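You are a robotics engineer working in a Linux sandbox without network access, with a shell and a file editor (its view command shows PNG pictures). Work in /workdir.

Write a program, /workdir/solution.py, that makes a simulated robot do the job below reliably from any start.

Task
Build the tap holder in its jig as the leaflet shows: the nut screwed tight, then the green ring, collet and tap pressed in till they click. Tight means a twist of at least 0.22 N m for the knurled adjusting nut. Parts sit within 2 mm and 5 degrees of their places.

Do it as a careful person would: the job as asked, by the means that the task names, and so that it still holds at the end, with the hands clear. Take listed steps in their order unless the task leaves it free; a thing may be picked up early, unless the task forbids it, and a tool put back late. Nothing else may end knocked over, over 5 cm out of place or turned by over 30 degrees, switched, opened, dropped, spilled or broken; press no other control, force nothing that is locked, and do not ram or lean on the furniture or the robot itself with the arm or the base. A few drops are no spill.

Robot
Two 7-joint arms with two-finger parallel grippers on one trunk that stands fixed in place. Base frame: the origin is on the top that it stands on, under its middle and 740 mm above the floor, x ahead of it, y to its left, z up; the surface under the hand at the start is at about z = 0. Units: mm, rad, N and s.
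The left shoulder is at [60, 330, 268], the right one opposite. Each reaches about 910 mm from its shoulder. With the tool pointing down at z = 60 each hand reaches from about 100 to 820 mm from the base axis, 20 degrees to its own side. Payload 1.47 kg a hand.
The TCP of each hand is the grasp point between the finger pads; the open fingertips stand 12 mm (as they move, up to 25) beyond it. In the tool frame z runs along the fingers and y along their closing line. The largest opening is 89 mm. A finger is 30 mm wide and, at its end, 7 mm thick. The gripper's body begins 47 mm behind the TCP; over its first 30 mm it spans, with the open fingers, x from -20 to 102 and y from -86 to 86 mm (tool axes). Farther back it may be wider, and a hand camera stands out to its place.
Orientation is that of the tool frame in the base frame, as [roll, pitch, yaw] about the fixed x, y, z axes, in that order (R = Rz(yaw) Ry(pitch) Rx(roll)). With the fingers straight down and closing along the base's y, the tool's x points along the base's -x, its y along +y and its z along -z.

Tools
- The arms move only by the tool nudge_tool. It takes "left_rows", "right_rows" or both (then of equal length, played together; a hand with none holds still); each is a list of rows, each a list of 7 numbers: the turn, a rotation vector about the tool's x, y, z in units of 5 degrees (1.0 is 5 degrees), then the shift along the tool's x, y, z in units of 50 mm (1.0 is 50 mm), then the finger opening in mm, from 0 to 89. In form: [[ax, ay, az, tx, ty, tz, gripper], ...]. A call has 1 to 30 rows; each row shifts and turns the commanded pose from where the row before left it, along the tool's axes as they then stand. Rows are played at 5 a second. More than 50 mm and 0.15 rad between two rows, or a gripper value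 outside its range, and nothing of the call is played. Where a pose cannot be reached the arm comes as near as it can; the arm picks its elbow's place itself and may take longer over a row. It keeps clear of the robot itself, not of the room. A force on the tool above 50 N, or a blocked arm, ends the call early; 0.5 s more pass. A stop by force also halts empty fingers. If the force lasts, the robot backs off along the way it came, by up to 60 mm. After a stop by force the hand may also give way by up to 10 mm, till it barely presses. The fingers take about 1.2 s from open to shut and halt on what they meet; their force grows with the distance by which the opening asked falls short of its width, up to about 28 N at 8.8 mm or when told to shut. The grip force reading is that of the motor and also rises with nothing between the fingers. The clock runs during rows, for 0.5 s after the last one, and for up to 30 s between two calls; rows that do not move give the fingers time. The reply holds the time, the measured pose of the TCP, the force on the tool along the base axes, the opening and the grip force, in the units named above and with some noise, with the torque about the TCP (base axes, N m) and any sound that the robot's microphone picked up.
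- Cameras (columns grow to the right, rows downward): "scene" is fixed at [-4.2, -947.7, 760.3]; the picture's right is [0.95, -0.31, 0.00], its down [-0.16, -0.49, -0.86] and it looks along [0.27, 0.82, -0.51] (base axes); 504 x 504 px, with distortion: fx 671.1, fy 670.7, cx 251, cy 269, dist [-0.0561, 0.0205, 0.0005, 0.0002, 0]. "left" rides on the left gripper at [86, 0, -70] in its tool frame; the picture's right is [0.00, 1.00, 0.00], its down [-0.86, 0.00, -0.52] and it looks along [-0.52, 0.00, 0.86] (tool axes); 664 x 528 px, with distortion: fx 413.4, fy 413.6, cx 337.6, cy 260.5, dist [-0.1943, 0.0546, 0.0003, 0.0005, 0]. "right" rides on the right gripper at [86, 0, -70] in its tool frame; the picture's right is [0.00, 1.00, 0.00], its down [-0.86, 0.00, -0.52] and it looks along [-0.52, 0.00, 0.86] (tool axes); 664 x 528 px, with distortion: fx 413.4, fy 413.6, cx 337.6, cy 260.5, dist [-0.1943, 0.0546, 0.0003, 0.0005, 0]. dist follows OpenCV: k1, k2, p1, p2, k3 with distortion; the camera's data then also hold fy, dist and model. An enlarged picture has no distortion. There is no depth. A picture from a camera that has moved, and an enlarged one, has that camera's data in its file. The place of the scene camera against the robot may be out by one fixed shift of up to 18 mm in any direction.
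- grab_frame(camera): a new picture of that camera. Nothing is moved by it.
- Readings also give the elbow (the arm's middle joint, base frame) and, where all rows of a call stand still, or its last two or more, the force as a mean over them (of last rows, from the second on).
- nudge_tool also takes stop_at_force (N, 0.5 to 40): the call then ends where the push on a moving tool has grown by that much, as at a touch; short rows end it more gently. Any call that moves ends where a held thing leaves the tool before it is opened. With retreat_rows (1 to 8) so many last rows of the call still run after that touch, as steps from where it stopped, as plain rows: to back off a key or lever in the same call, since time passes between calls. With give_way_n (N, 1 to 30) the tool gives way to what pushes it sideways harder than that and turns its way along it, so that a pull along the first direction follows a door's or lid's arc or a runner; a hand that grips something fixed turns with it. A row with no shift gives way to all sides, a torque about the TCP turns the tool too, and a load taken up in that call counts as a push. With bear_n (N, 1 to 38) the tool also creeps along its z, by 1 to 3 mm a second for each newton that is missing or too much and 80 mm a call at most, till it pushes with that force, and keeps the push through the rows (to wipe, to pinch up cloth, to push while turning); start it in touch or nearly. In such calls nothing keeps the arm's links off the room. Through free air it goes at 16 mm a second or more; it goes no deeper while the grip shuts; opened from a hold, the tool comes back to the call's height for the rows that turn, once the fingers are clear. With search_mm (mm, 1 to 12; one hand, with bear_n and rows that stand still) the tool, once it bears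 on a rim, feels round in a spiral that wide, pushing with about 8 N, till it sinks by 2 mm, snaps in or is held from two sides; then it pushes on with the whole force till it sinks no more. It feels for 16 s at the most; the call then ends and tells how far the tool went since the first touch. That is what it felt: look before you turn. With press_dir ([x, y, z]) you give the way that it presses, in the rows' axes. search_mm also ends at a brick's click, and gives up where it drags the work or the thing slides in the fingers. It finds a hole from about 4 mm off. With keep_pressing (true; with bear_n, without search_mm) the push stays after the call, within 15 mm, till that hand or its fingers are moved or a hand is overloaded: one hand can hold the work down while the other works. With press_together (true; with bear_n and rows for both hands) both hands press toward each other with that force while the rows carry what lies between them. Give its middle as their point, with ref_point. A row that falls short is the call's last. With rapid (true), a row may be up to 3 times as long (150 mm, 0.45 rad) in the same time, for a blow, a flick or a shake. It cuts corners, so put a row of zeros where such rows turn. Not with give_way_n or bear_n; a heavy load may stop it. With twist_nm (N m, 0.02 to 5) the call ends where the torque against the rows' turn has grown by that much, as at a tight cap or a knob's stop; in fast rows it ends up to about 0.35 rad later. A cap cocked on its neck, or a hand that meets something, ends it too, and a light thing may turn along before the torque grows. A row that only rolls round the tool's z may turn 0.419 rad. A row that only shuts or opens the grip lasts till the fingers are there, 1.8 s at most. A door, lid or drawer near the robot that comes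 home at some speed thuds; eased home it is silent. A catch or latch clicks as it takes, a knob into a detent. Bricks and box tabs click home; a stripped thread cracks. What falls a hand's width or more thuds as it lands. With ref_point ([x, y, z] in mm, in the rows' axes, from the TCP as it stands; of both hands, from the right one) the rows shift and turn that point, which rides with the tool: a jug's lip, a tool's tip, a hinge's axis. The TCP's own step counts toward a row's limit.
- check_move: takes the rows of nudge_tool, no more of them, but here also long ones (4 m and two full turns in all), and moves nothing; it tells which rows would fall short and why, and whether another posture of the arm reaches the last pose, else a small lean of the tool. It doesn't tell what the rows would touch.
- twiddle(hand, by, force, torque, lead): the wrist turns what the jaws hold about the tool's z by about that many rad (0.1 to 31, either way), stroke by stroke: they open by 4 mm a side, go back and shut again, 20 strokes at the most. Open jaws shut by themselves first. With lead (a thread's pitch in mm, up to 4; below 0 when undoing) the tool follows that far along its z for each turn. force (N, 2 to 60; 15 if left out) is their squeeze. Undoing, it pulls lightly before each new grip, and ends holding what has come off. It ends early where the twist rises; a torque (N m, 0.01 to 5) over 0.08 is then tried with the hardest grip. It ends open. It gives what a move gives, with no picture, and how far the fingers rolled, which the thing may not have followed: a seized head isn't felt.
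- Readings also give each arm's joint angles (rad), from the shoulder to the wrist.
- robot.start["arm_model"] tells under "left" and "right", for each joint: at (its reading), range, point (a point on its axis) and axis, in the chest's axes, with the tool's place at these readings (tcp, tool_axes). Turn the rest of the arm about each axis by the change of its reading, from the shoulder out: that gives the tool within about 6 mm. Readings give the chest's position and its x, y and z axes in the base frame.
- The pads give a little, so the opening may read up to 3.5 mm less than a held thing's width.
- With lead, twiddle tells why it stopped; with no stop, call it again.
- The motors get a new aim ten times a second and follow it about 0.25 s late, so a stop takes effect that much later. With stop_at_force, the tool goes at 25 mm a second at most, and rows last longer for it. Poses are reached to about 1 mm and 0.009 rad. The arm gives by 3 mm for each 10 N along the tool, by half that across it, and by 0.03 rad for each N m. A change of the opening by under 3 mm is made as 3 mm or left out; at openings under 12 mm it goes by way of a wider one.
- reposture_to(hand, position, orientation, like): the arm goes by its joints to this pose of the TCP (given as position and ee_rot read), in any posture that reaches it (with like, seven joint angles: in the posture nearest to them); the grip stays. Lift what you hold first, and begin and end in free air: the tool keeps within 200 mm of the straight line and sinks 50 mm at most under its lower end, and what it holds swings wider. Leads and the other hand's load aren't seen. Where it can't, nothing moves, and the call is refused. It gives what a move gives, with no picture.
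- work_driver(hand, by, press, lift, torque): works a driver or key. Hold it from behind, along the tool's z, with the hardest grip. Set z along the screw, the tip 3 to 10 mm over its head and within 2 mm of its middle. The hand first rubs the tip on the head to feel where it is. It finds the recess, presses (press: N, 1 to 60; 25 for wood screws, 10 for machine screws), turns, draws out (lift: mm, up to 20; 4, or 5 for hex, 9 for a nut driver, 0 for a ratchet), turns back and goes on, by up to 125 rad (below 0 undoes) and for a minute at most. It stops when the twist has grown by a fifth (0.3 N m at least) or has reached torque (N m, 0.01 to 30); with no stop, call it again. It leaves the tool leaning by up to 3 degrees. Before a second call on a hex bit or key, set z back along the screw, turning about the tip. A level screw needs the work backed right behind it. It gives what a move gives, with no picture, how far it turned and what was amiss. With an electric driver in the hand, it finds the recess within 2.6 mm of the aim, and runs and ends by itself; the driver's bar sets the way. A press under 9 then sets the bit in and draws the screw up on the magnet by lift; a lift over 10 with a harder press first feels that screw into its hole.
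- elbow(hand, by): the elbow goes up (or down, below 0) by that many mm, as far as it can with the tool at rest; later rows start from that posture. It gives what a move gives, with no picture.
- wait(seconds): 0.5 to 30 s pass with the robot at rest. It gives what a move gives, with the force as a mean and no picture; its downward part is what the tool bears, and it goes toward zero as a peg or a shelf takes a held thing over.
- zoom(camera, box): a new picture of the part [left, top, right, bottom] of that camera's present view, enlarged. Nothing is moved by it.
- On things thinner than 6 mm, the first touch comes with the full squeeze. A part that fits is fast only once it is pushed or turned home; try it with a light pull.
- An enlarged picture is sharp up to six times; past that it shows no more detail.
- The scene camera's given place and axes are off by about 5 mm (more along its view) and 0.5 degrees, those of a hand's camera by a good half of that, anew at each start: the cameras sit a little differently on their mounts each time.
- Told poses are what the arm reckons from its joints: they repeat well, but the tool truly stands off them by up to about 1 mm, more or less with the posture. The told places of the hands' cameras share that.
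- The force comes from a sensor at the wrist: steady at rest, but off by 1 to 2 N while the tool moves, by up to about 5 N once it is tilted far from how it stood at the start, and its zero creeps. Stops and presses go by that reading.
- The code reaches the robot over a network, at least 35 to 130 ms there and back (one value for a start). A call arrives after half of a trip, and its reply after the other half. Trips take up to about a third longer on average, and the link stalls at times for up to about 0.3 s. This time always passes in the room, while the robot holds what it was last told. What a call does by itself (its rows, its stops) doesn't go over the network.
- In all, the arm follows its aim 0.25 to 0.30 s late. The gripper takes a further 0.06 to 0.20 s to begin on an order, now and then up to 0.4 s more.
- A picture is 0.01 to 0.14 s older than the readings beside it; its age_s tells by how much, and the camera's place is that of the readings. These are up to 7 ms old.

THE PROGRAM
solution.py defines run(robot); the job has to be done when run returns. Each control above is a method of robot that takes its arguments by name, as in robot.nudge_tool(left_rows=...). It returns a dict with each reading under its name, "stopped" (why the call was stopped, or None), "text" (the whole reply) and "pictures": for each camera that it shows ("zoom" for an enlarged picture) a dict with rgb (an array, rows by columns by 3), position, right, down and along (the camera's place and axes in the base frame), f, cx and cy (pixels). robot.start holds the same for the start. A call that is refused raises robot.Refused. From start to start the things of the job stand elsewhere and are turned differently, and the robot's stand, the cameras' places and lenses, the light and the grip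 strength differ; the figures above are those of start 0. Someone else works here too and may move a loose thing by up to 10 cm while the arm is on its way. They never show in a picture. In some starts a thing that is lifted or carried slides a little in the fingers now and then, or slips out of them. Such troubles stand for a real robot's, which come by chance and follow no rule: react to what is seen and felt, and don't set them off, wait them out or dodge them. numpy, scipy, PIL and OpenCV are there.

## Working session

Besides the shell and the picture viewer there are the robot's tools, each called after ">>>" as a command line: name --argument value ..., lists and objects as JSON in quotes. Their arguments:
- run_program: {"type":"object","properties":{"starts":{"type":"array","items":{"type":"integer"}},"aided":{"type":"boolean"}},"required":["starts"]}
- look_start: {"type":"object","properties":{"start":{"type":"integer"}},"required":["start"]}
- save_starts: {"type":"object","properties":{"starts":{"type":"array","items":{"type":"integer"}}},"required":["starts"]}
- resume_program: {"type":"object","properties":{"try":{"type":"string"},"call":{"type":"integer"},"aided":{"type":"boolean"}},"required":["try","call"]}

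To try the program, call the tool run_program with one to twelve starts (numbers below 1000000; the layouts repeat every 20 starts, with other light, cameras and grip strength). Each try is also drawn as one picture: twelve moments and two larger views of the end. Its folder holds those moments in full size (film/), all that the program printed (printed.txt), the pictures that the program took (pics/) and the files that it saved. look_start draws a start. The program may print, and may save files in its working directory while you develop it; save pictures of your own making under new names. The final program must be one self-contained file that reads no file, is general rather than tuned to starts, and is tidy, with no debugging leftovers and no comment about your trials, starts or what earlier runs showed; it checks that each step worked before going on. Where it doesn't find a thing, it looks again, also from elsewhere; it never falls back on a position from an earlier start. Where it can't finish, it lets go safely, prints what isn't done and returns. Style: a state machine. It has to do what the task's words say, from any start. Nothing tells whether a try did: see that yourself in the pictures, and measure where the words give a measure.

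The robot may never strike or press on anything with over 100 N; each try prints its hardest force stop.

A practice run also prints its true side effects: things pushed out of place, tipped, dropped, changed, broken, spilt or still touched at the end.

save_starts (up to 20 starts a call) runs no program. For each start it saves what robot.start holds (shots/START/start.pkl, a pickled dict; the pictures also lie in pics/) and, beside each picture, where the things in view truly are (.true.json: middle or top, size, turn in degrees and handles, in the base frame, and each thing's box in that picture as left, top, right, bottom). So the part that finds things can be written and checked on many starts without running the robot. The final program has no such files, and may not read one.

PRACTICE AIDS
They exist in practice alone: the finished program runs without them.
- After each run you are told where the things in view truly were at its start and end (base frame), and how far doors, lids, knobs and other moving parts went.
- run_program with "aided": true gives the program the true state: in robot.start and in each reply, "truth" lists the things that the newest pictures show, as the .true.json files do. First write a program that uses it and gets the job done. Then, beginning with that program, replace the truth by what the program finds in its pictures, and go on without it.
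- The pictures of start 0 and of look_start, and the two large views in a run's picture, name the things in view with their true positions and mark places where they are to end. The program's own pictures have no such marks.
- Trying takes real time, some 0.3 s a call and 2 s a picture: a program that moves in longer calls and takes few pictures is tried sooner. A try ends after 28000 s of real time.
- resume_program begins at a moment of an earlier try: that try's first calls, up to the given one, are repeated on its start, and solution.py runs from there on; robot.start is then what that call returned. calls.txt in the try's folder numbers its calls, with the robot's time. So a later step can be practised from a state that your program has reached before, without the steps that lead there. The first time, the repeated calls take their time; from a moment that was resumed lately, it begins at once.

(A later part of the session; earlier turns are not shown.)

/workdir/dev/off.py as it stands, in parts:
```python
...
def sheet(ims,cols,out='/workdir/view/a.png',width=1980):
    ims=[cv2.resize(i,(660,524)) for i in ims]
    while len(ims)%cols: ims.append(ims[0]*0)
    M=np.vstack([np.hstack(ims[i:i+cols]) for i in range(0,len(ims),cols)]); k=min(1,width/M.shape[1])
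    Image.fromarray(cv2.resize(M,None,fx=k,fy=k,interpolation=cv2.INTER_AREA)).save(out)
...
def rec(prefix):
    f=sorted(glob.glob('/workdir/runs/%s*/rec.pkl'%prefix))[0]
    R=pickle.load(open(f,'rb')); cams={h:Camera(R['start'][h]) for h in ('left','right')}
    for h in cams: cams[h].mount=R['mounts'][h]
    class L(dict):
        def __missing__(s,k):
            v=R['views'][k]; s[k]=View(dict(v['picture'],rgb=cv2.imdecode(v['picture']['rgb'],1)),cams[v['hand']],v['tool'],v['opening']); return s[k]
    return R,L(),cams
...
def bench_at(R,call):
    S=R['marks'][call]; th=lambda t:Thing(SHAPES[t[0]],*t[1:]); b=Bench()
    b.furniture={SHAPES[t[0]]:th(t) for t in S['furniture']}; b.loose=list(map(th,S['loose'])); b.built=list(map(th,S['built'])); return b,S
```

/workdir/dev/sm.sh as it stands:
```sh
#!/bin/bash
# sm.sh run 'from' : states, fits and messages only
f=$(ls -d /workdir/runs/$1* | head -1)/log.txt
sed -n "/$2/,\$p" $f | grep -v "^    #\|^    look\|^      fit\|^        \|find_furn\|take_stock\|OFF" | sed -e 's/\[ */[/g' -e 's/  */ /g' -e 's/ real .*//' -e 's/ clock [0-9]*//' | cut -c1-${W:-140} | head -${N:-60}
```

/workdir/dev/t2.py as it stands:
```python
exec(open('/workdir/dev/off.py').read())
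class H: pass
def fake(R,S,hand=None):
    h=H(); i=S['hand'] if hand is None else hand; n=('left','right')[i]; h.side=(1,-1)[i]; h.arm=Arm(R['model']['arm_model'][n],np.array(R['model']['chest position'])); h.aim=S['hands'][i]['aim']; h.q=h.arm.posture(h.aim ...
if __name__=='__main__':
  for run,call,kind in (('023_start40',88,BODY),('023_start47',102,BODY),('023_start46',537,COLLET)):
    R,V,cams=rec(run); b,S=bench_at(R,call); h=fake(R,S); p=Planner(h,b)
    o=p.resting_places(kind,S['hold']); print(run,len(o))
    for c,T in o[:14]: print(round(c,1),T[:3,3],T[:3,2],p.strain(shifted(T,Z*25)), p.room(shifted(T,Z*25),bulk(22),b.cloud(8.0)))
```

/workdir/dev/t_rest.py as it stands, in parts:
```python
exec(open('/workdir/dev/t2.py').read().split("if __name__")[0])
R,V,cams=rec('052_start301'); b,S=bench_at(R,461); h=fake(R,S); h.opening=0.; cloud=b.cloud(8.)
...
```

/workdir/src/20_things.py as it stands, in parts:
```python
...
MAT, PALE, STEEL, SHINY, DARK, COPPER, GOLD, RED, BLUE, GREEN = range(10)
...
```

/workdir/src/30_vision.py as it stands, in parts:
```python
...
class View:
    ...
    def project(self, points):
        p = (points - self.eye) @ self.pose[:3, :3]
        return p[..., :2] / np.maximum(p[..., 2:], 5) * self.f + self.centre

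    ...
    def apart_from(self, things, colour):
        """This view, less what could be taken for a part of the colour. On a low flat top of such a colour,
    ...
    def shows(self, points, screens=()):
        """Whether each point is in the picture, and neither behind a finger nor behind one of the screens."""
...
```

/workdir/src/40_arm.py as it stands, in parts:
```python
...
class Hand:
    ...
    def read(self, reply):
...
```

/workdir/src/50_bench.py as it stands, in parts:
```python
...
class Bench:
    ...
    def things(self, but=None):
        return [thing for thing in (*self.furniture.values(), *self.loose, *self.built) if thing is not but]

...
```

>>> run_program --starts '[306,307,308,309,310,311]'

```text
start 306: the program ran to its end; ended at 1323 s after 782 calls; force stops 0; side effects: none; picture: runs/054_start306/film.png
truly, at the start (base frame, mm): holder body middle [398.0, 121.0, 48.0], turned -120.0 degrees; friction disc middle [278.0, 205.0, 22.0], turned -110.0 degrees; drive ring middle [180.0, 160.0, 25.0], turned -110.0 degrees; friction disc middle [206.0, 231.0, 22.0], turned -110.0 degrees; pressure plate middle [208.0, -203.0, 23.0], turned -88.0 degrees; wave spring middle [252.0, 134.0, 23.0], turned -110.0 degrees; wave spring middle [211.0, -279.0, 23.0], turned -88.0 degrees; slip washer middle [226.0, 62.0, 22.0], turned -110.0 degrees; knurled adjusting nut middle [205.0, -127.0, 26.0], turned -88.0 degrees; size ring middle [447.0, -195.0, 5.0], turned 46.0 degrees; tap collet middle [263.0, -45.0, 11.0], turned -118.0 degrees; machine tap middle [287.0, -276.0, 53.0], turned -88.0 degrees; leaflet middle [642.0, 107.0, 133.0], turned -99.0 degrees; fittings board middle [246.0, -201.0, 16.0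], turned -88.0 degrees; ring board middle [216.0, 147.0, 13.0], turned -110.0 degrees
truly, at the end (base frame, mm): holder body middle [350.0, 0.0, 63.0], turned -89.0 degrees; drive ring middle [351.0, 0.0, 61.0], turned -81.0 degrees; friction disc middle [350.0, 0.0, 68.0], turned -137.0 degrees; pressure plate middle [350.0, 0.0, 72.0], turned -58.0 degrees; wave spring middle [350.0, 0.0, 77.0], turned -136.0 degrees; wave spring middle [350.0, 0.0, 82.0], turned -58.0 degrees; slip washer middle [350.0, 0.0, 86.0], turned 74.0 degrees; knurled adjusting nut middle [350.0, 0.0, 94.0], turned -165.0 degrees; size ring middle [350.0, 0.0, 106.0], turned 75.0 degrees; tap collet middle [350.0, 0.0, 109.0], turned 163.0 degrees; machine tap middle [350.0, 0.0, 140.0], turned -60.0 degrees
insert: the part left the fingers
insert: the part left the fingers
insert: the part left the fingers
the slip washer stands -3.5 mm from home
the slip washer isn't where it seemed to be
insert: the part left the fingers
the tap holder is built

start 307: the program ran to its end; ended at 1487 s after 898 calls; force stops 0; side effects: none; picture: runs/054_start307/film.png
truly, at the start (base frame, mm): holder body middle [486.0, 84.0, 22.0], turned -64.0 degrees; friction disc middle [248.0, 229.0, 22.0], turned -84.0 degrees; drive ring middle [180.0, 146.0, 25.0], turned -84.0 degrees; friction disc middle [172.0, 221.0, 22.0], turned -84.0 degrees; pressure plate middle [256.0, -233.0, 23.0], turned -100.0 degrees; wave spring middle [256.0, 154.0, 23.0], turned -84.0 degrees; wave spring middle [243.0, -308.0, 23.0], turned -100.0 degrees; slip washer middle [264.0, 78.0, 22.0], turned -84.0 degrees; knurled adjusting nut middle [270.0, -159.0, 26.0], turned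 -100.0 degrees; size ring middle [297.0, -58.0, 11.0], turned 45.0 degrees; tap collet middle [453.0, -193.0, 11.0], turned 106.0 degrees; machine tap middle [317.0, -322.0, 53.0], turned -100.0 degrees; fittings board middle [294.0, -240.0, 16.0], turned -100.0 degrees; leaflet middle [633.0, 79.0, 133.0], turned -86.0 degrees; ring board middle [218.0, 150.0, 13.0], turned -84.0 degrees
truly, at the end (base frame, mm): holder body middle [350.0, 0.0, 63.0], turned 91.0 degrees; friction disc middle [350.0, 1.0, 55.0], turned -111.0 degrees; drive ring middle [350.0, 1.0, 61.0], turned -111.0 degrees; pressure plate middle [351.0, 0.0, 72.0], turned -72.0 degrees; wave spring middle [351.0, 0.0, 77.0], turned -24.0 degrees; slip washer middle [350.0, 0.0, 86.0], turned -34.0 degrees; knurled adjusting nut middle [350.0, 0.0, 94.0], turned 0.0 degrees; size ring middle [350.0, 0.0, 106.0], turned 72.0 degrees; tap collet middle [350.0, 0.0, 109.0], turned -98.0 degrees; machine tap middle [350.0, 0.0, 140.0], turned 95.0 degrees
insert: the part left the fingers
insert: the part left the fingers
insert: the part left the fingers
insert: the part left the fingers
the collet isn't where it seemed to be
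insert: the part left the fingers
the tap isn't where it seemed to be
the tap holder is built

start 308: the program ran to its end; ended at 1421 s after 834 calls; force stops 0; side effects: none; picture: runs/054_start308/film.png
truly, at the start (base frame, mm): holder body middle [425.0, 207.0, 48.0], turned -4.0 degrees; friction disc middle [286.0, 269.0, 22.0], turned -73.0 degrees; drive ring middle [236.0, 174.0, 25.0], turned -73.0 degrees; friction disc middle [213.0, 247.0, 22.0], turned -73.0 degrees; pressure plate middle [264.0, -213.0, 23.0], turned -82.0 degrees; wave spring middle [308.0, 197.0, 23.0], turned -73.0 degrees; wave spring middle [274.0, -288.0, 23.0], turned -82.0 degrees; slip washer middle [331.0, 124.0, 22.0], turned -73.0 degrees; knurled adjusting nut middle [254.0, -137.0, 26.0], turned -82.0 degrees; size ring middle [446.0, -295.0, 5.0], turned -156.0 degrees; tap collet middle [211.0, 17.0, 11.0], turned -14.0 degrees; machine tap middle [350.0, -278.0, 53.0], turned -82.0 degrees; fittings board middle [302.0, -208.0, 16.0], turned -82.0 degrees; leaflet middle [590.0, 92.0, 133.0], turned -92.0 degrees; ring board middle [272.0, 185.0, 13.0], turned -73.0 degrees; tap box middle [670.0, -420.0, 11.0], turned -86.0 degrees
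truly, at the end (base frame, mm): holder body middle [350.0, 0.0, 63.0], turned -89.0 degrees; friction disc middle [350.0, 0.0, 55.0], turned -44.0 degrees; drive ring middle [351.0, 0.0, 61.0], turned -65.0 degrees; friction disc middle [351.0, 0.0, 68.0], turned -155.0 degrees; pressure plate middle [350.0, 0.0, 72.0], turned -106.0 degrees; wave spring middle [351.0, 0.0, 77.0], turned -41.0 degrees; wave spring middle [350.0, 0.0, 82.0], turned -54.0 degrees; slip washer middle [350.0, 0.0, 86.0], turned -44.0 degrees; knurled adjusting nut middle [350.0, 0.0, 94.0], turned -161.0 degrees; size ring middle [350.0, 0.0, 106.0], turned -107.0 degrees; tap collet middle [350.0, 0.0, 109.0], turned 112.0 degrees; machine tap middle [350.0, 0.0, 140.0], turned -54.0 degrees
insert: the part left the fingers
insert: the part left the fingers
insert: the part left the fingers
the green ring didn't go in
insert: the part left the fingers
the collet isn't where it seemed to be
the collet isn't where it seemed to be
the tap holder is built

start 309: the program ran to its end; ended at 1221 s after 755 calls; force stops 0; side effects: none; picture: runs/054_start309/film.png
truly, at the start (base frame, mm): holder body middle [479.0, 278.0, 48.0], turned -81.0 degrees; friction disc middle [330.0, 194.0, 22.0], turned -77.0 degrees; drive ring middle [273.0, 103.0, 25.0], turned -77.0 degrees; friction disc middle [256.0, 177.0, 22.0], turned -77.0 degrees; pressure plate middle [229.0, -316.0, 23.0], turned -95.0 degrees; wave spring middle [347.0, 120.0, 23.0], turned -77.0 degrees; wave spring middle [222.0, -392.0, 23.0], turned -95.0 degrees; slip washer middle [365.0, 46.0, 22.0], turned -77.0 degrees; knurled adjusting nut middle [235.0, -241.0, 26.0], turned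 -95.0 degrees; size ring middle [218.0, -153.0, 5.0], turned -131.0 degrees; tap collet middle [437.0, -416.0, 11.0], turned 178.0 degrees; machine tap middle [298.0, -399.0, 53.0], turned -95.0 degrees; leaflet middle [573.0, 12.0, 133.0], turned -92.0 degrees; ring board middle [310.0, 112.0, 13.0], turned -77.0 degrees; fittings board middle [266.0, -320.0, 16.0], turned -95.0 degrees
truly, at the end (base frame, mm): holder body middle [350.0, -100.0, 63.0], turned -90.0 degrees; friction disc middle [350.0, -99.0, 68.0], turned -106.0 degrees; drive ring middle [350.0, -100.0, 61.0], turned -106.0 degrees; friction disc middle [351.0, -99.0, 55.0], turned -105.0 degrees; pressure plate middle [350.0, -99.0, 72.0], turned -70.0 degrees; wave spring middle [350.0, -99.0, 77.0], turned -51.0 degrees; slip washer middle [350.0, -99.0, 86.0], turned -106.0 degrees; knurled adjusting nut middle [350.0, -100.0, 94.0], turned -44.0 degrees; size ring middle [350.0, -100.0, 106.0], turned -160.0 degrees; tap collet middle [350.0, -100.0, 109.0], turned -31.0 degrees; machine tap middle [350.0, -100.0, 140.0], turned -37.0 degrees
insert: the part left the fingers
insert: the part left the fingers
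insert: the part left the fingers
insert: the part left the fingers
the tap isn't where it seemed to be
the tap didn't go in
the tap holder is built

start 310: the program ran to its end; ended at 1142 s after 702 calls; force stops 0; side effects: none; picture: runs/054_start310/film.png
truly, at the start (base frame, mm): holder body middle [371.0, 359.0, 48.0], turned -82.0 degrees; friction disc middle [301.0, 257.0, 22.0], turned -99.0 degrees; drive ring middle [214.0, 194.0, 25.0], turned -99.0 degrees; friction disc middle [226.0, 269.0, 22.0], turned -99.0 degrees; pressure plate middle [274.0, -219.0, 23.0], turned -102.0 degrees; wave spring middle [289.0, 182.0, 23.0], turned -99.0 degrees; wave spring middle [259.0, -293.0, 23.0], turned -102.0 degrees; slip washer middle [277.0, 107.0, 22.0], turned -99.0 degrees; knurled adjusting nut middle [289.0, -144.0, 26.0], turned -102.0 degrees; size ring middle [228.0, -58.0, 5.0], turned -42.0 degrees; tap collet middle [233.0, -163.0, 11.0], turned -109.0 degrees; machine tap middle [333.0, -308.0, 53.0], turned -102.0 degrees; leaflet middle [609.0, 174.0, 133.0], turned -97.0 degrees; fittings board middle [311.0, -226.0, 16.0], turned -102.0 degrees; ring board middle [252.0, 188.0, 13.0], turned -99.0 degrees
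truly, at the end (base frame, mm): holder body middle [350.0, 0.0, 63.0], turned -89.0 degrees; friction disc middle [350.0, 0.0, 55.0], turned -127.0 degrees; drive ring middle [350.0, 0.0, 61.0], turned -71.0 degrees; pressure plate middle [350.0, 0.0, 72.0], turned 65.0 degrees; wave spring middle [351.0, 0.0, 77.0], turned -126.0 degrees; wave spring middle [350.0, 0.0, 82.0], turned -103.0 degrees; slip washer middle [350.0, 0.0, 86.0], turned -101.0 degrees; knurled adjusting nut middle [350.0, 0.0, 94.0], turned -177.0 degrees; size ring middle [350.0, 0.0, 106.0], turned -14.0 degrees; tap collet middle [350.0, 0.0, 109.0], turned -41.0 degrees; machine tap middle [350.0, 0.0, 140.0], turned -67.0 degrees
insert: the part left the fingers
insert: the part left the fingers
insert: the part left the fingers
insert: the part left the fingers
the tap holder is built

start 311: the program ran to its end; ended at 1343 s after 832 calls; force stops 0; side effects: none; picture: runs/054_start311/film.png
truly, at the start (base frame, mm): holder body middle [366.0, 76.0, 48.0], turned -14.0 degrees; friction disc middle [400.0, 321.0, 22.0], turned -98.0 degrees; drive ring middle [314.0, 256.0, 25.0], turned -98.0 degrees; friction disc middle [324.0, 331.0, 22.0], turned -98.0 degrees; pressure plate middle [194.0, -188.0, 23.0], turned -69.0 degrees; wave spring middle [389.0, 245.0, 23.0], turned -98.0 degrees; wave spring middle [221.0, -259.0, 23.0], turned -69.0 degrees; slip washer middle [379.0, 170.0, 22.0], turned -98.0 degrees; knurled adjusting nut middle [167.0, -117.0, 26.0], turned -69.0 degrees; size ring middle [461.0, -112.0, 5.0], turned 70.0 degrees; tap collet middle [455.0, -53.0, 11.0], turned -105.0 degrees; machine tap middle [292.0,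 -233.0, 53.0], turned -69.0 degrees; ring board middle [352.0, 251.0, 13.0], turned -98.0 degrees; fittings board middle [229.0, -175.0, 16.0], turned -69.0 degrees; leaflet middle [648.0, 65.0, 133.0], turned -81.0 degrees
truly, at the end (base frame, mm): holder body middle [350.0, 0.0, 63.0], turned -89.0 degrees; friction disc middle [351.0, 0.0, 55.0], turned -125.0 degrees; drive ring middle [351.0, 0.0, 61.0], turned -69.0 degrees; friction disc middle [351.0, 0.0, 68.0], turned -126.0 degrees; pressure plate middle [351.0, 0.0, 72.0], turned -97.0 degrees; wave spring middle [351.0, 0.0, 77.0], turned 56.0 degrees; slip washer middle [351.0, 0.0, 86.0], turned -59.0 degrees; knurled adjusting nut middle [350.0, 0.0, 94.0], turned 102.0 degrees; size ring middle [350.0, 0.0, 106.0], turned 41.0 degrees; tap collet middle [350.0, 0.0, 109.0], turned -90.0 degrees; machine tap middle [350.0, 0.0, 140.0], turned -166.0 degrees
insert: the part left the fingers
the wave spring isn't where it seemed to be
insert: the part left the fingers
insert: the part left the fingers
insert: the part left the fingers
the tap isn't where it seemed to be
the tap holder is built
```

>>> run_program --starts '[312,313,314,315,317,319]'

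```text
start 312: the program ran to its end; ended at 1940 s after 944 calls; force stops 0; side effects: cl collet on the floor; picture: runs/055_start312/film.png
truly, at the start (base frame, mm): holder body middle [234.0, -136.0, 48.0], turned -149.0 degrees; friction disc middle [232.0, 185.0, 22.0], turned -78.0 degrees; drive ring middle [173.0, 96.0, 25.0], turned -78.0 degrees; friction disc middle [158.0, 170.0, 22.0], turned -78.0 degrees; pressure plate middle [440.0, -330.0, 23.0], turned -91.0 degrees; wave spring middle [247.0, 111.0, 23.0], turned -78.0 degrees; wave spring middle [438.0, -406.0, 23.0], turned -91.0 degrees; slip washer middle [263.0, 37.0, 22.0], turned -78.0 degrees; knurled adjusting nut middle [441.0, -254.0, 26.0], turned -91.0 degrees; size ring middle [338.0, -234.0, 5.0], turned -132.0 degrees; tap collet middle [350.0, -151.0, 20.0], turned -91.0 degrees; machine tap middle [514.0, -407.0, 53.0], turned -91.0 degrees; leaflet middle [567.0, 67.0, 133.0], turned -106.0 degrees; fittings board middle [478.0, -330.0, 16.0], turned -91.0 degrees; ring board middle [210.0, 103.0, 13.0], turned -78.0 degrees
truly, at the end (base frame, mm): holder body middle [350.0, -100.0, 63.0], turned -89.0 degrees; friction disc middle [350.0, -100.0, 55.0], turned -136.0 degrees; drive ring middle [350.0, -100.0, 61.0], turned -108.0 degrees; pressure plate middle [351.0, -99.0, 72.0], turned -27.0 degrees; wave spring middle [351.0, -100.0, 77.0], turned -106.0 degrees; wave spring middle [351.0, -99.0, 82.0], turned -63.0 degrees; slip washer middle [350.0, -99.0, 86.0], turned -51.0 degrees; knurled adjusting nut middle [350.0, -100.0, 94.0], turned 124.0 degrees; size ring middle [350.0, -100.0, 106.0], turned -105.0 degrees; tap collet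 middle [660.0, 194.0, -729.0], turned 97.0 degrees; machine tap middle [514.0, -407.0, 53.0], turned -91.0 degrees
insert: the part left the fingers
insert: the part left the fingers
insert: the part left the fingers
the adjusting nut isn't where it seemed to be
the collet isn't where it seemed to be
the collet isn't where it seemed to be
the collet isn't where it seemed to be
the collet isn't where it seemed to be
not fitted: collet, tap

start 313: the program ran to its end; ended at 1213 s after 732 calls; force stops 0; side effects: none; picture: runs/055_start313/film.png
truly, at the start (base frame, mm): holder body middle [151.0, 111.0, 48.0], turned 1.0 degrees; friction disc middle [419.0, 219.0, 22.0], turned -96.0 degrees; drive ring middle [336.0, 151.0, 25.0], turned -96.0 degrees; friction disc middle [343.0, 227.0, 22.0], turned -96.0 degrees; pressure plate middle [207.0, -209.0, 23.0], turned -63.0 degrees; wave spring middle [411.0, 144.0, 23.0], turned -96.0 degrees; wave spring middle [241.0, -277.0, 23.0], turned -63.0 degrees; slip washer middle [404.0, 68.0, 22.0], turned -96.0 degrees; knurled adjusting nut middle [172.0, -141.0, 26.0], turned -63.0 degrees; size ring middle [219.0, -75.0, 15.0], turned -37.0 degrees; tap collet middle [206.0, -369.0, 11.0], turned -153.0 degrees; machine tap middle [309.0, -242.0, 53.0], turned -63.0 degrees; leaflet middle [585.0, -55.0, 133.0], turned -93.0 degrees; fittings board middle [240.0, -192.0, 16.0], turned -63.0 degrees; ring board middle [373.0, 147.0, 13.0], turned -96.0 degrees; tap box middle [670.0, -470.0, 11.0], turned -86.0 degrees
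truly, at the end (base frame, mm): holder body middle [350.0, -50.0, 63.0], turned -89.0 degrees; friction disc middle [350.0, -50.0, 68.0], turned -123.0 degrees; drive ring middle [350.0, -51.0, 61.0], turned -163.0 degrees; friction disc middle [350.0, -50.0, 55.0], turned -123.0 degrees; pressure plate middle [350.0, -51.0, 72.0], turned -34.0 degrees; wave spring middle [350.0, -50.0, 77.0], turned -123.0 degrees; wave spring middle [350.0, -50.0, 82.0], turned -3.0 degrees; slip washer middle [350.0, -51.0, 86.0], turned -125.0 degrees; knurled adjusting nut middle [350.0, -50.0, 94.0], turned -83.0 degrees; size ring middle [350.0, -50.0, 106.0], turned -66.0 degrees; tap collet middle [350.0, -50.0, 109.0], turned -24.0 degrees; machine tap middle [350.0, -50.0, 140.0], turned -35.0 degrees
insert: the part left the fingers
insert: the part left the fingers
insert: the part left the fingers
insert: the part left the fingers
the tap holder is built

start 314: the program ran to its end; ended at 1311 s after 784 calls; force stops 0; side effects: none; picture: runs/055_start314/film.png
truly, at the start (base frame, mm): holder body middle [204.0, 376.0, 48.0], turned 49.0 degrees; friction disc middle [328.0, 226.0, 22.0], turned -111.0 degrees; drive ring middle [229.0, 183.0, 25.0], turned -111.0 degrees; friction disc middle [257.0, 254.0, 22.0], turned -111.0 degrees; pressure plate middle [231.0, -211.0, 23.0], turned -111.0 degrees; wave spring middle [300.0, 155.0, 23.0], turned -111.0 degrees; wave spring middle [204.0, -282.0, 23.0], turned -111.0 degrees; slip washer middle [272.0, 85.0, 22.0], turned -111.0 degrees; knurled adjusting nut middle [257.0, -140.0, 26.0], turned -111.0 degrees; size ring middle [370.0, -149.0, 13.0], turned 55.0 degrees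; tap collet middle [329.0, -320.0, 11.0], turned -149.0 degrees; machine tap middle [275.0, -309.0, 53.0], turned -111.0 degrees; fittings board middle [266.0, -225.0, 16.0], turned -111.0 degrees; ring board middle [265.0, 169.0, 13.0], turned -111.0 degrees; leaflet middle [633.0, 16.0, 133.0], turned -87.0 degrees
truly, at the end (base frame, mm): holder body middle [350.0, 0.0, 63.0], turned -89.0 degrees; friction disc middle [350.0, 0.0, 55.0], turned -139.0 degrees; drive ring middle [350.0, 0.0, 61.0], turned -139.0 degrees; pressure plate middle [351.0, 0.0, 72.0], turned -80.0 degrees; wave spring middle [350.0, 0.0, 77.0], turned -140.0 degrees; wave spring middle [350.0, 0.0, 82.0], turned -81.0 degrees; slip washer middle [350.0, 0.0, 86.0], turned -13.0 degrees; knurled adjusting nut middle [350.0, 0.0, 94.0], turned -72.0 degrees; size ring middle [350.0, 0.0, 106.0], turned 73.0 degrees; tap collet middle [350.0, 0.0, 109.0], turned -30.0 degrees; machine tap middle [350.0, 0.0, 140.0], turned -113.0 degrees
insert: the part left the fingers
insert: the part left the fingers
the slip washer stands -3.5 mm from home
the slip washer isn't where it seemed to be
insert: the part left the fingers
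insert: the part left the fingers
the green ring isn't where it seemed to be
the tap holder is built

start 315: the program ran to its end; ended at 1330 s after 816 calls; force stops 0; side effects: none; picture: runs/055_start315/film.png
truly, at the start (base frame, mm): holder body middle [216.0, 149.0, 48.0], turned -48.0 degrees; friction disc middle [387.0, 322.0, 22.0], turned -78.0 degrees; drive ring middle [328.0, 232.0, 25.0], turned -78.0 degrees; friction disc middle [312.0, 306.0, 22.0], turned -78.0 degrees; pressure plate middle [235.0, -246.0, 23.0], turned -66.0 degrees; wave spring middle [402.0, 248.0, 23.0], turned -78.0 degrees; wave spring middle [266.0, -316.0, 23.0], turned -66.0 degrees; slip washer middle [418.0, 173.0, 22.0], turned -78.0 degrees; knurled adjusting nut middle [204.0, -177.0, 26.0], turned -66.0 degrees; size ring middle [470.0, -283.0, 5.0], turned -75.0 degrees; tap collet middle [284.0, -79.0, 10.0], turned -108.0 degrees; machine tap middle [336.0, -285.0, 53.0], turned -66.0 degrees; leaflet middle [627.0, 139.0, 133.0], turned -91.0 degrees; ring board middle [365.0, 240.0, 13.0], turned -78.0 degrees; fittings board middle [270.0, -231.0, 16.0], turned -66.0 degrees; tap box middle [670.0, -420.0, 11.0], turned -86.0 degrees
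truly, at the end (base frame, mm): holder body middle [350.0, 0.0, 63.0], turned -89.0 degrees; friction disc middle [350.0, 0.0, 68.0], turned -107.0 degrees; drive ring middle [350.0, 0.0, 61.0], turned -50.0 degrees; friction disc middle [350.0, 0.0, 55.0], turned -105.0 degrees; pressure plate middle [351.0, 0.0, 72.0], turned -146.0 degrees; wave spring middle [350.0, 0.0, 77.0], turned -51.0 degrees; wave spring middle [351.0, 0.0, 82.0], turned -37.0 degrees; slip washer middle [350.0, 0.0, 86.0], turned -87.0 degrees; knurled adjusting nut middle [350.0, 0.0, 94.0], turned -66.0 degrees; size ring middle [350.0, 0.0, 106.0], turned -48.0 degrees; tap collet middle [350.0, 0.0, 109.0], turned -171.0 degrees; machine tap middle [350.0, 0.0, 140.0], turned -35.0 degrees
insert: the part left the fingers
the pressure plate stands -4.5 mm from home
the pressure plate isn't where it seemed to be
insert: the part left the fingers
insert: the part left the fingers
the slip washer isn't where it seemed to be
insert: the part left the fingers
the adjusting nut is fast on the holder
the tap holder is built

start 317: the program ran to its end; ended at 1446 s after 861 calls; force stops 0; side effects: none; picture: runs/055_start317/film.png
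truly, at the start (base frame, mm): holder body middle [121.0, 189.0, 48.0], turned -66.0 degrees; friction disc middle [377.0, 302.0, 22.0], turned -77.0 degrees; drive ring middle [320.0, 210.0, 25.0], turned -77.0 degrees; friction disc middle [303.0, 284.0, 22.0], turned -77.0 degrees; pressure plate middle [389.0, -251.0, 23.0], turned -94.0 degrees; wave spring middle [394.0, 228.0, 23.0], turned -77.0 degrees; wave spring middle [384.0, -327.0, 23.0], turned -94.0 degrees; slip washer middle [412.0, 154.0, 22.0], turned -77.0 degrees; knurled adjusting nut middle [394.0, -175.0, 26.0], turned -94.0 degrees; size ring middle [392.0, -47.0, 15.0], turned 58.0 degrees; tap collet middle [453.0, -18.0, 11.0], turned 131.0 degrees; machine tap middle [460.0, -332.0, 53.0], turned -94.0 degrees; ring board middle [357.0, 219.0, 13.0], turned -77.0 degrees; leaflet middle [630.0, 139.0, 133.0], turned -88.0 degrees; fittings board middle [427.0, -254.0, 16.0], turned -94.0 degrees
truly, at the end (base frame, mm): holder body middle [350.0, 0.0, 63.0], turned -89.0 degrees; friction disc middle [350.0, 0.0, 68.0], turned -106.0 degrees; drive ring middle [350.0, 0.0, 61.0], turned -47.0 degrees; friction disc middle [350.0, 0.0, 55.0], turned -106.0 degrees; pressure plate middle [351.0, 0.0, 72.0], turned -121.0 degrees; wave spring middle [350.0, 0.0, 77.0], turned -105.0 degrees; wave spring middle [350.0, 0.0, 82.0], turned -63.0 degrees; slip washer middle [350.0, 0.0, 86.0], turned -105.0 degrees; knurled adjusting nut middle [350.0, 0.0, 94.0], turned -4.0 degrees; size ring middle [350.0, 0.0, 106.0], turned -79.0 degrees; tap collet middle [350.0, 0.0, 109.0], turned -33.0 degrees; machine tap middle [350.0, 0.0, 140.0], turned -69.0 degrees
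insert: the part left the fingers
insert: the part left the fingers
the fingers missed the adjusting nut
insert: the part left the fingers
the green ring isn't where it seemed to be
the collet isn't where it seemed to be
the collet isn't where it seemed to be
insert: the part left the fingers
the tap holder is built

start 319: the program ran to its end; ended at 1864 s after 906 calls; force stops 0; side effects: none; picture: runs/055_start319/film.png
truly, at the start (base frame, mm): holder body middle [142.0, 171.0, 48.0], turned 67.0 degrees; friction disc middle [324.0, 395.0, 22.0], turned -78.0 degrees; drive ring middle [266.0, 304.0, 25.0], turned -78.0 degrees; friction disc middle [250.0, 378.0, 22.0], turned -78.0 degrees; pressure plate middle [255.0, -188.0, 23.0], turned -86.0 degrees; wave spring middle [340.0, 320.0, 23.0], turned -78.0 degrees; wave spring middle [261.0, -263.0, 23.0], turned -86.0 degrees; slip washer middle [357.0, 246.0, 22.0], turned -78.0 degrees; knurled adjusting nut middle [249.0, -112.0, 26.0], turned -86.0 degrees; size ring middle [390.0, -12.0, 5.0], turned -147.0 degrees; tap collet middle [175.0, -37.0, 11.0], turned 146.0 degrees; machine tap middle [336.0, -258.0, 53.0], turned -86.0 degrees; leaflet middle [548.0, 205.0, 133.0], turned -86.0 degrees; ring board middle [303.0, 312.0, 13.0], turned -78.0 degrees; fittings board middle [293.0, -185.0, 16.0], turned -86.0 degrees; screw carton middle [630.0, 610.0, 30.0], turned -82.0 degrees
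truly, at the end (base frame, mm): holder body middle [300.0, 50.0, 63.0], turned 91.0 degrees; friction disc middle [300.0, 50.0, 68.0], turned -105.0 degrees; drive ring middle [300.0, 50.0, 61.0], turned -105.0 degrees; pressure plate middle [301.0, 50.0, 72.0], turned -111.0 degrees; wave spring middle [300.0, 50.0, 77.0], turned -105.0 degrees; wave spring middle [300.0, 50.0, 82.0], turned -64.0 degrees; slip washer middle [300.0, 50.0, 86.0], turned -49.0 degrees; knurled adjusting nut middle [300.0, 50.0, 94.0], turned -164.0 degrees; size ring middle [461.0, 53.0, 17.0], turned 10.0 degrees; machine tap middle [336.0, -258.0, 53.0], turned -86.0 degrees
insert: the part left the fingers
grasp: the part left the fingers
insert: the part left the fingers
insert: the part left the fingers
the green ring isn't where it seemed to be
not fitted: green ring, collet, tap
```

```bash
cd /workdir; grep "PLAN\|DROP" runs/055_start312/log.txt runs/055_start319/log.txt; grep -n "collet" runs/055_start312/log.txt | grep -v "^[0-9]*:==" | head -8 | cut -c1-220; echo; N=34 W=150 dev/sm.sh 055_start319 'FIND green ring'
```

```text
runs/055_start312/log.txt:PLAN {'rng': Generator(PCG64) at 0x7F3143B6CE40, 8: 1, 10: 0, 4: 1, 1: 2}
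runs/055_start312/log.txt:    DROP drive ring [172.   96.   96.2]
runs/055_start312/log.txt:    DROP pressure plate [ 401.6 -232.4  166.4]
runs/055_start312/log.txt:    DROP adjusting nut [ 371.4 -135.2  166.3]
runs/055_start319/log.txt:PLAN {'rng': Generator(PCG64) at 0x7F310B0DCD60, 1: 2, 6: 0, 3: 1, 8: 0}
runs/055_start319/log.txt:    DROP pressure plate [ 254.6 -188.1   97. ]
runs/055_start319/log.txt:    DROP wave spring [ 267.8 -255.4   95.1]
runs/055_start319/log.txt:    DROP green ring [348.9  15.8 172.7]
73:    spot collet collet [ 357.1 -149.7   24.5] ax[ 0.  0. -1.] (0.00 0.00) t12.0
74:    take_stock drive ring [172.4  95.3  25.2] ax[-0.02 -0.    1.  ] (0.59 1.00); collet [ 357.1 -149.7   24.5] ax[ 0.  0. -1.] (0.00 0.00) t39.0
700:      fit collet [ 352.1 -129.6   46.7] ax[-0.78 -0.63 -0.06] (0.34 0.96) moved [-0.35  0.48 -0.02]
702:  !! the collet isn't where it seemed to be
708:    spot collet collet [ 574.9 -143.4   15.9] ax[-0.25 -0.87 -0.42] (0.00 0.00) t7.8
709:    take_stock collet [ 574.9 -143.4   15.9] ax[-0.25 -0.87 -0.42] (0.00 0.00) t7.8
715:  !! the collet isn't where it seemed to be
738:    spot collet None t9.5

== FIND green ring call 531 tries 1
 make_out green ring [389.4 -12.1 5. ] ax[-0. 0. 1.] (0.86 0.99) t2.1
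== GRASP green ring call 542 tries 1
 grasp [389.4 -12.1 25.9] r[0. 0. 130.] lean 0 hold [0. 0. 25.8] open 51 w 35 cost 2.3 t0.9
 DROP green ring [348.9 15.8 172.7]
 !! insert: the part left the fingers
== RECOVER green ring call 558 tries 2
== FIND green ring call 561 tries 3
 make_out None t0.5
 !! the green ring isn't where it seemed to be
 spot green ring None t4.7
== FIND green ring call 578 tries 4
== SURVEY green ring call 578 tries 5
== TAKE_STOCK green ring call 593 tries 5
 spot green ring None t8.2
== SURVEY green ring call 593 tries 6
== TAKE_STOCK green ring call 606 tries 6
 spot green ring None t7.9
== SURVEY green ring call 606 tries 7
== TAKE_STOCK green ring call 620 tries 7
 spot green ring None t8.0
== SURVEY green ring call 620 tries 8
== TAKE_STOCK green ring call 633 tries 8
 spot green ring None t8.9
== SURVEY green ring call 633 tries 9
== TAKE_STOCK green ring call 646 tries 9
 spot green ring None t6.9
== SURVEY green ring call 646 tries 10
== TAKE_STOCK green ring call 660 tries 10
 spot green ring None t5.6
== SURVEY green ring call 660 tries 11
== TAKE_STOCK green ring call 673 tries 11
 spot green ring None t6.8
== SURVEY green ring call 673 tries 12
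```

```bash
cd /workdir; ulimit -v 3000000; cat > dev/t_dbg.py <<'E'
exec(open('/workdir/dev/t2.py').read().split("if __name__")[0])
R,V,cams=rec('055_start319'); b,S=bench_at(R,593); P=np.array([461,53,17.])
idx=[i for i,v in enumerate(R['views']) if 'green' in v['state']][5:24]
ims=[]
for i in idx:
    v=V[i]
    if not v.shows(P[None])[0] or len(ims)>=8: continue
    f=v.apart_from(b.things(),GREEN); x,y=v.project(P).astype(int); im=v.rgb.copy()
    e=cv2.Canny((f.colours_count*255).astype(np.uint8),50,100)>0; im[e]=(255,0,255)
    im=np.pad(im,((90,90),(90,90),(0,0)))[y+20:y+160,x:x+180]; im=cv2.resize(im,(660,524),interpolation=cv2.INTER_CUBIC); cv2.putText(im,str(i),(5,40),0,1.4,(255,255,0),3); ims.append(im)
sheet(ims,4,width=1500)
E
timeout 300 python3 dev/t_dbg.py
```

```text
(no output)
```

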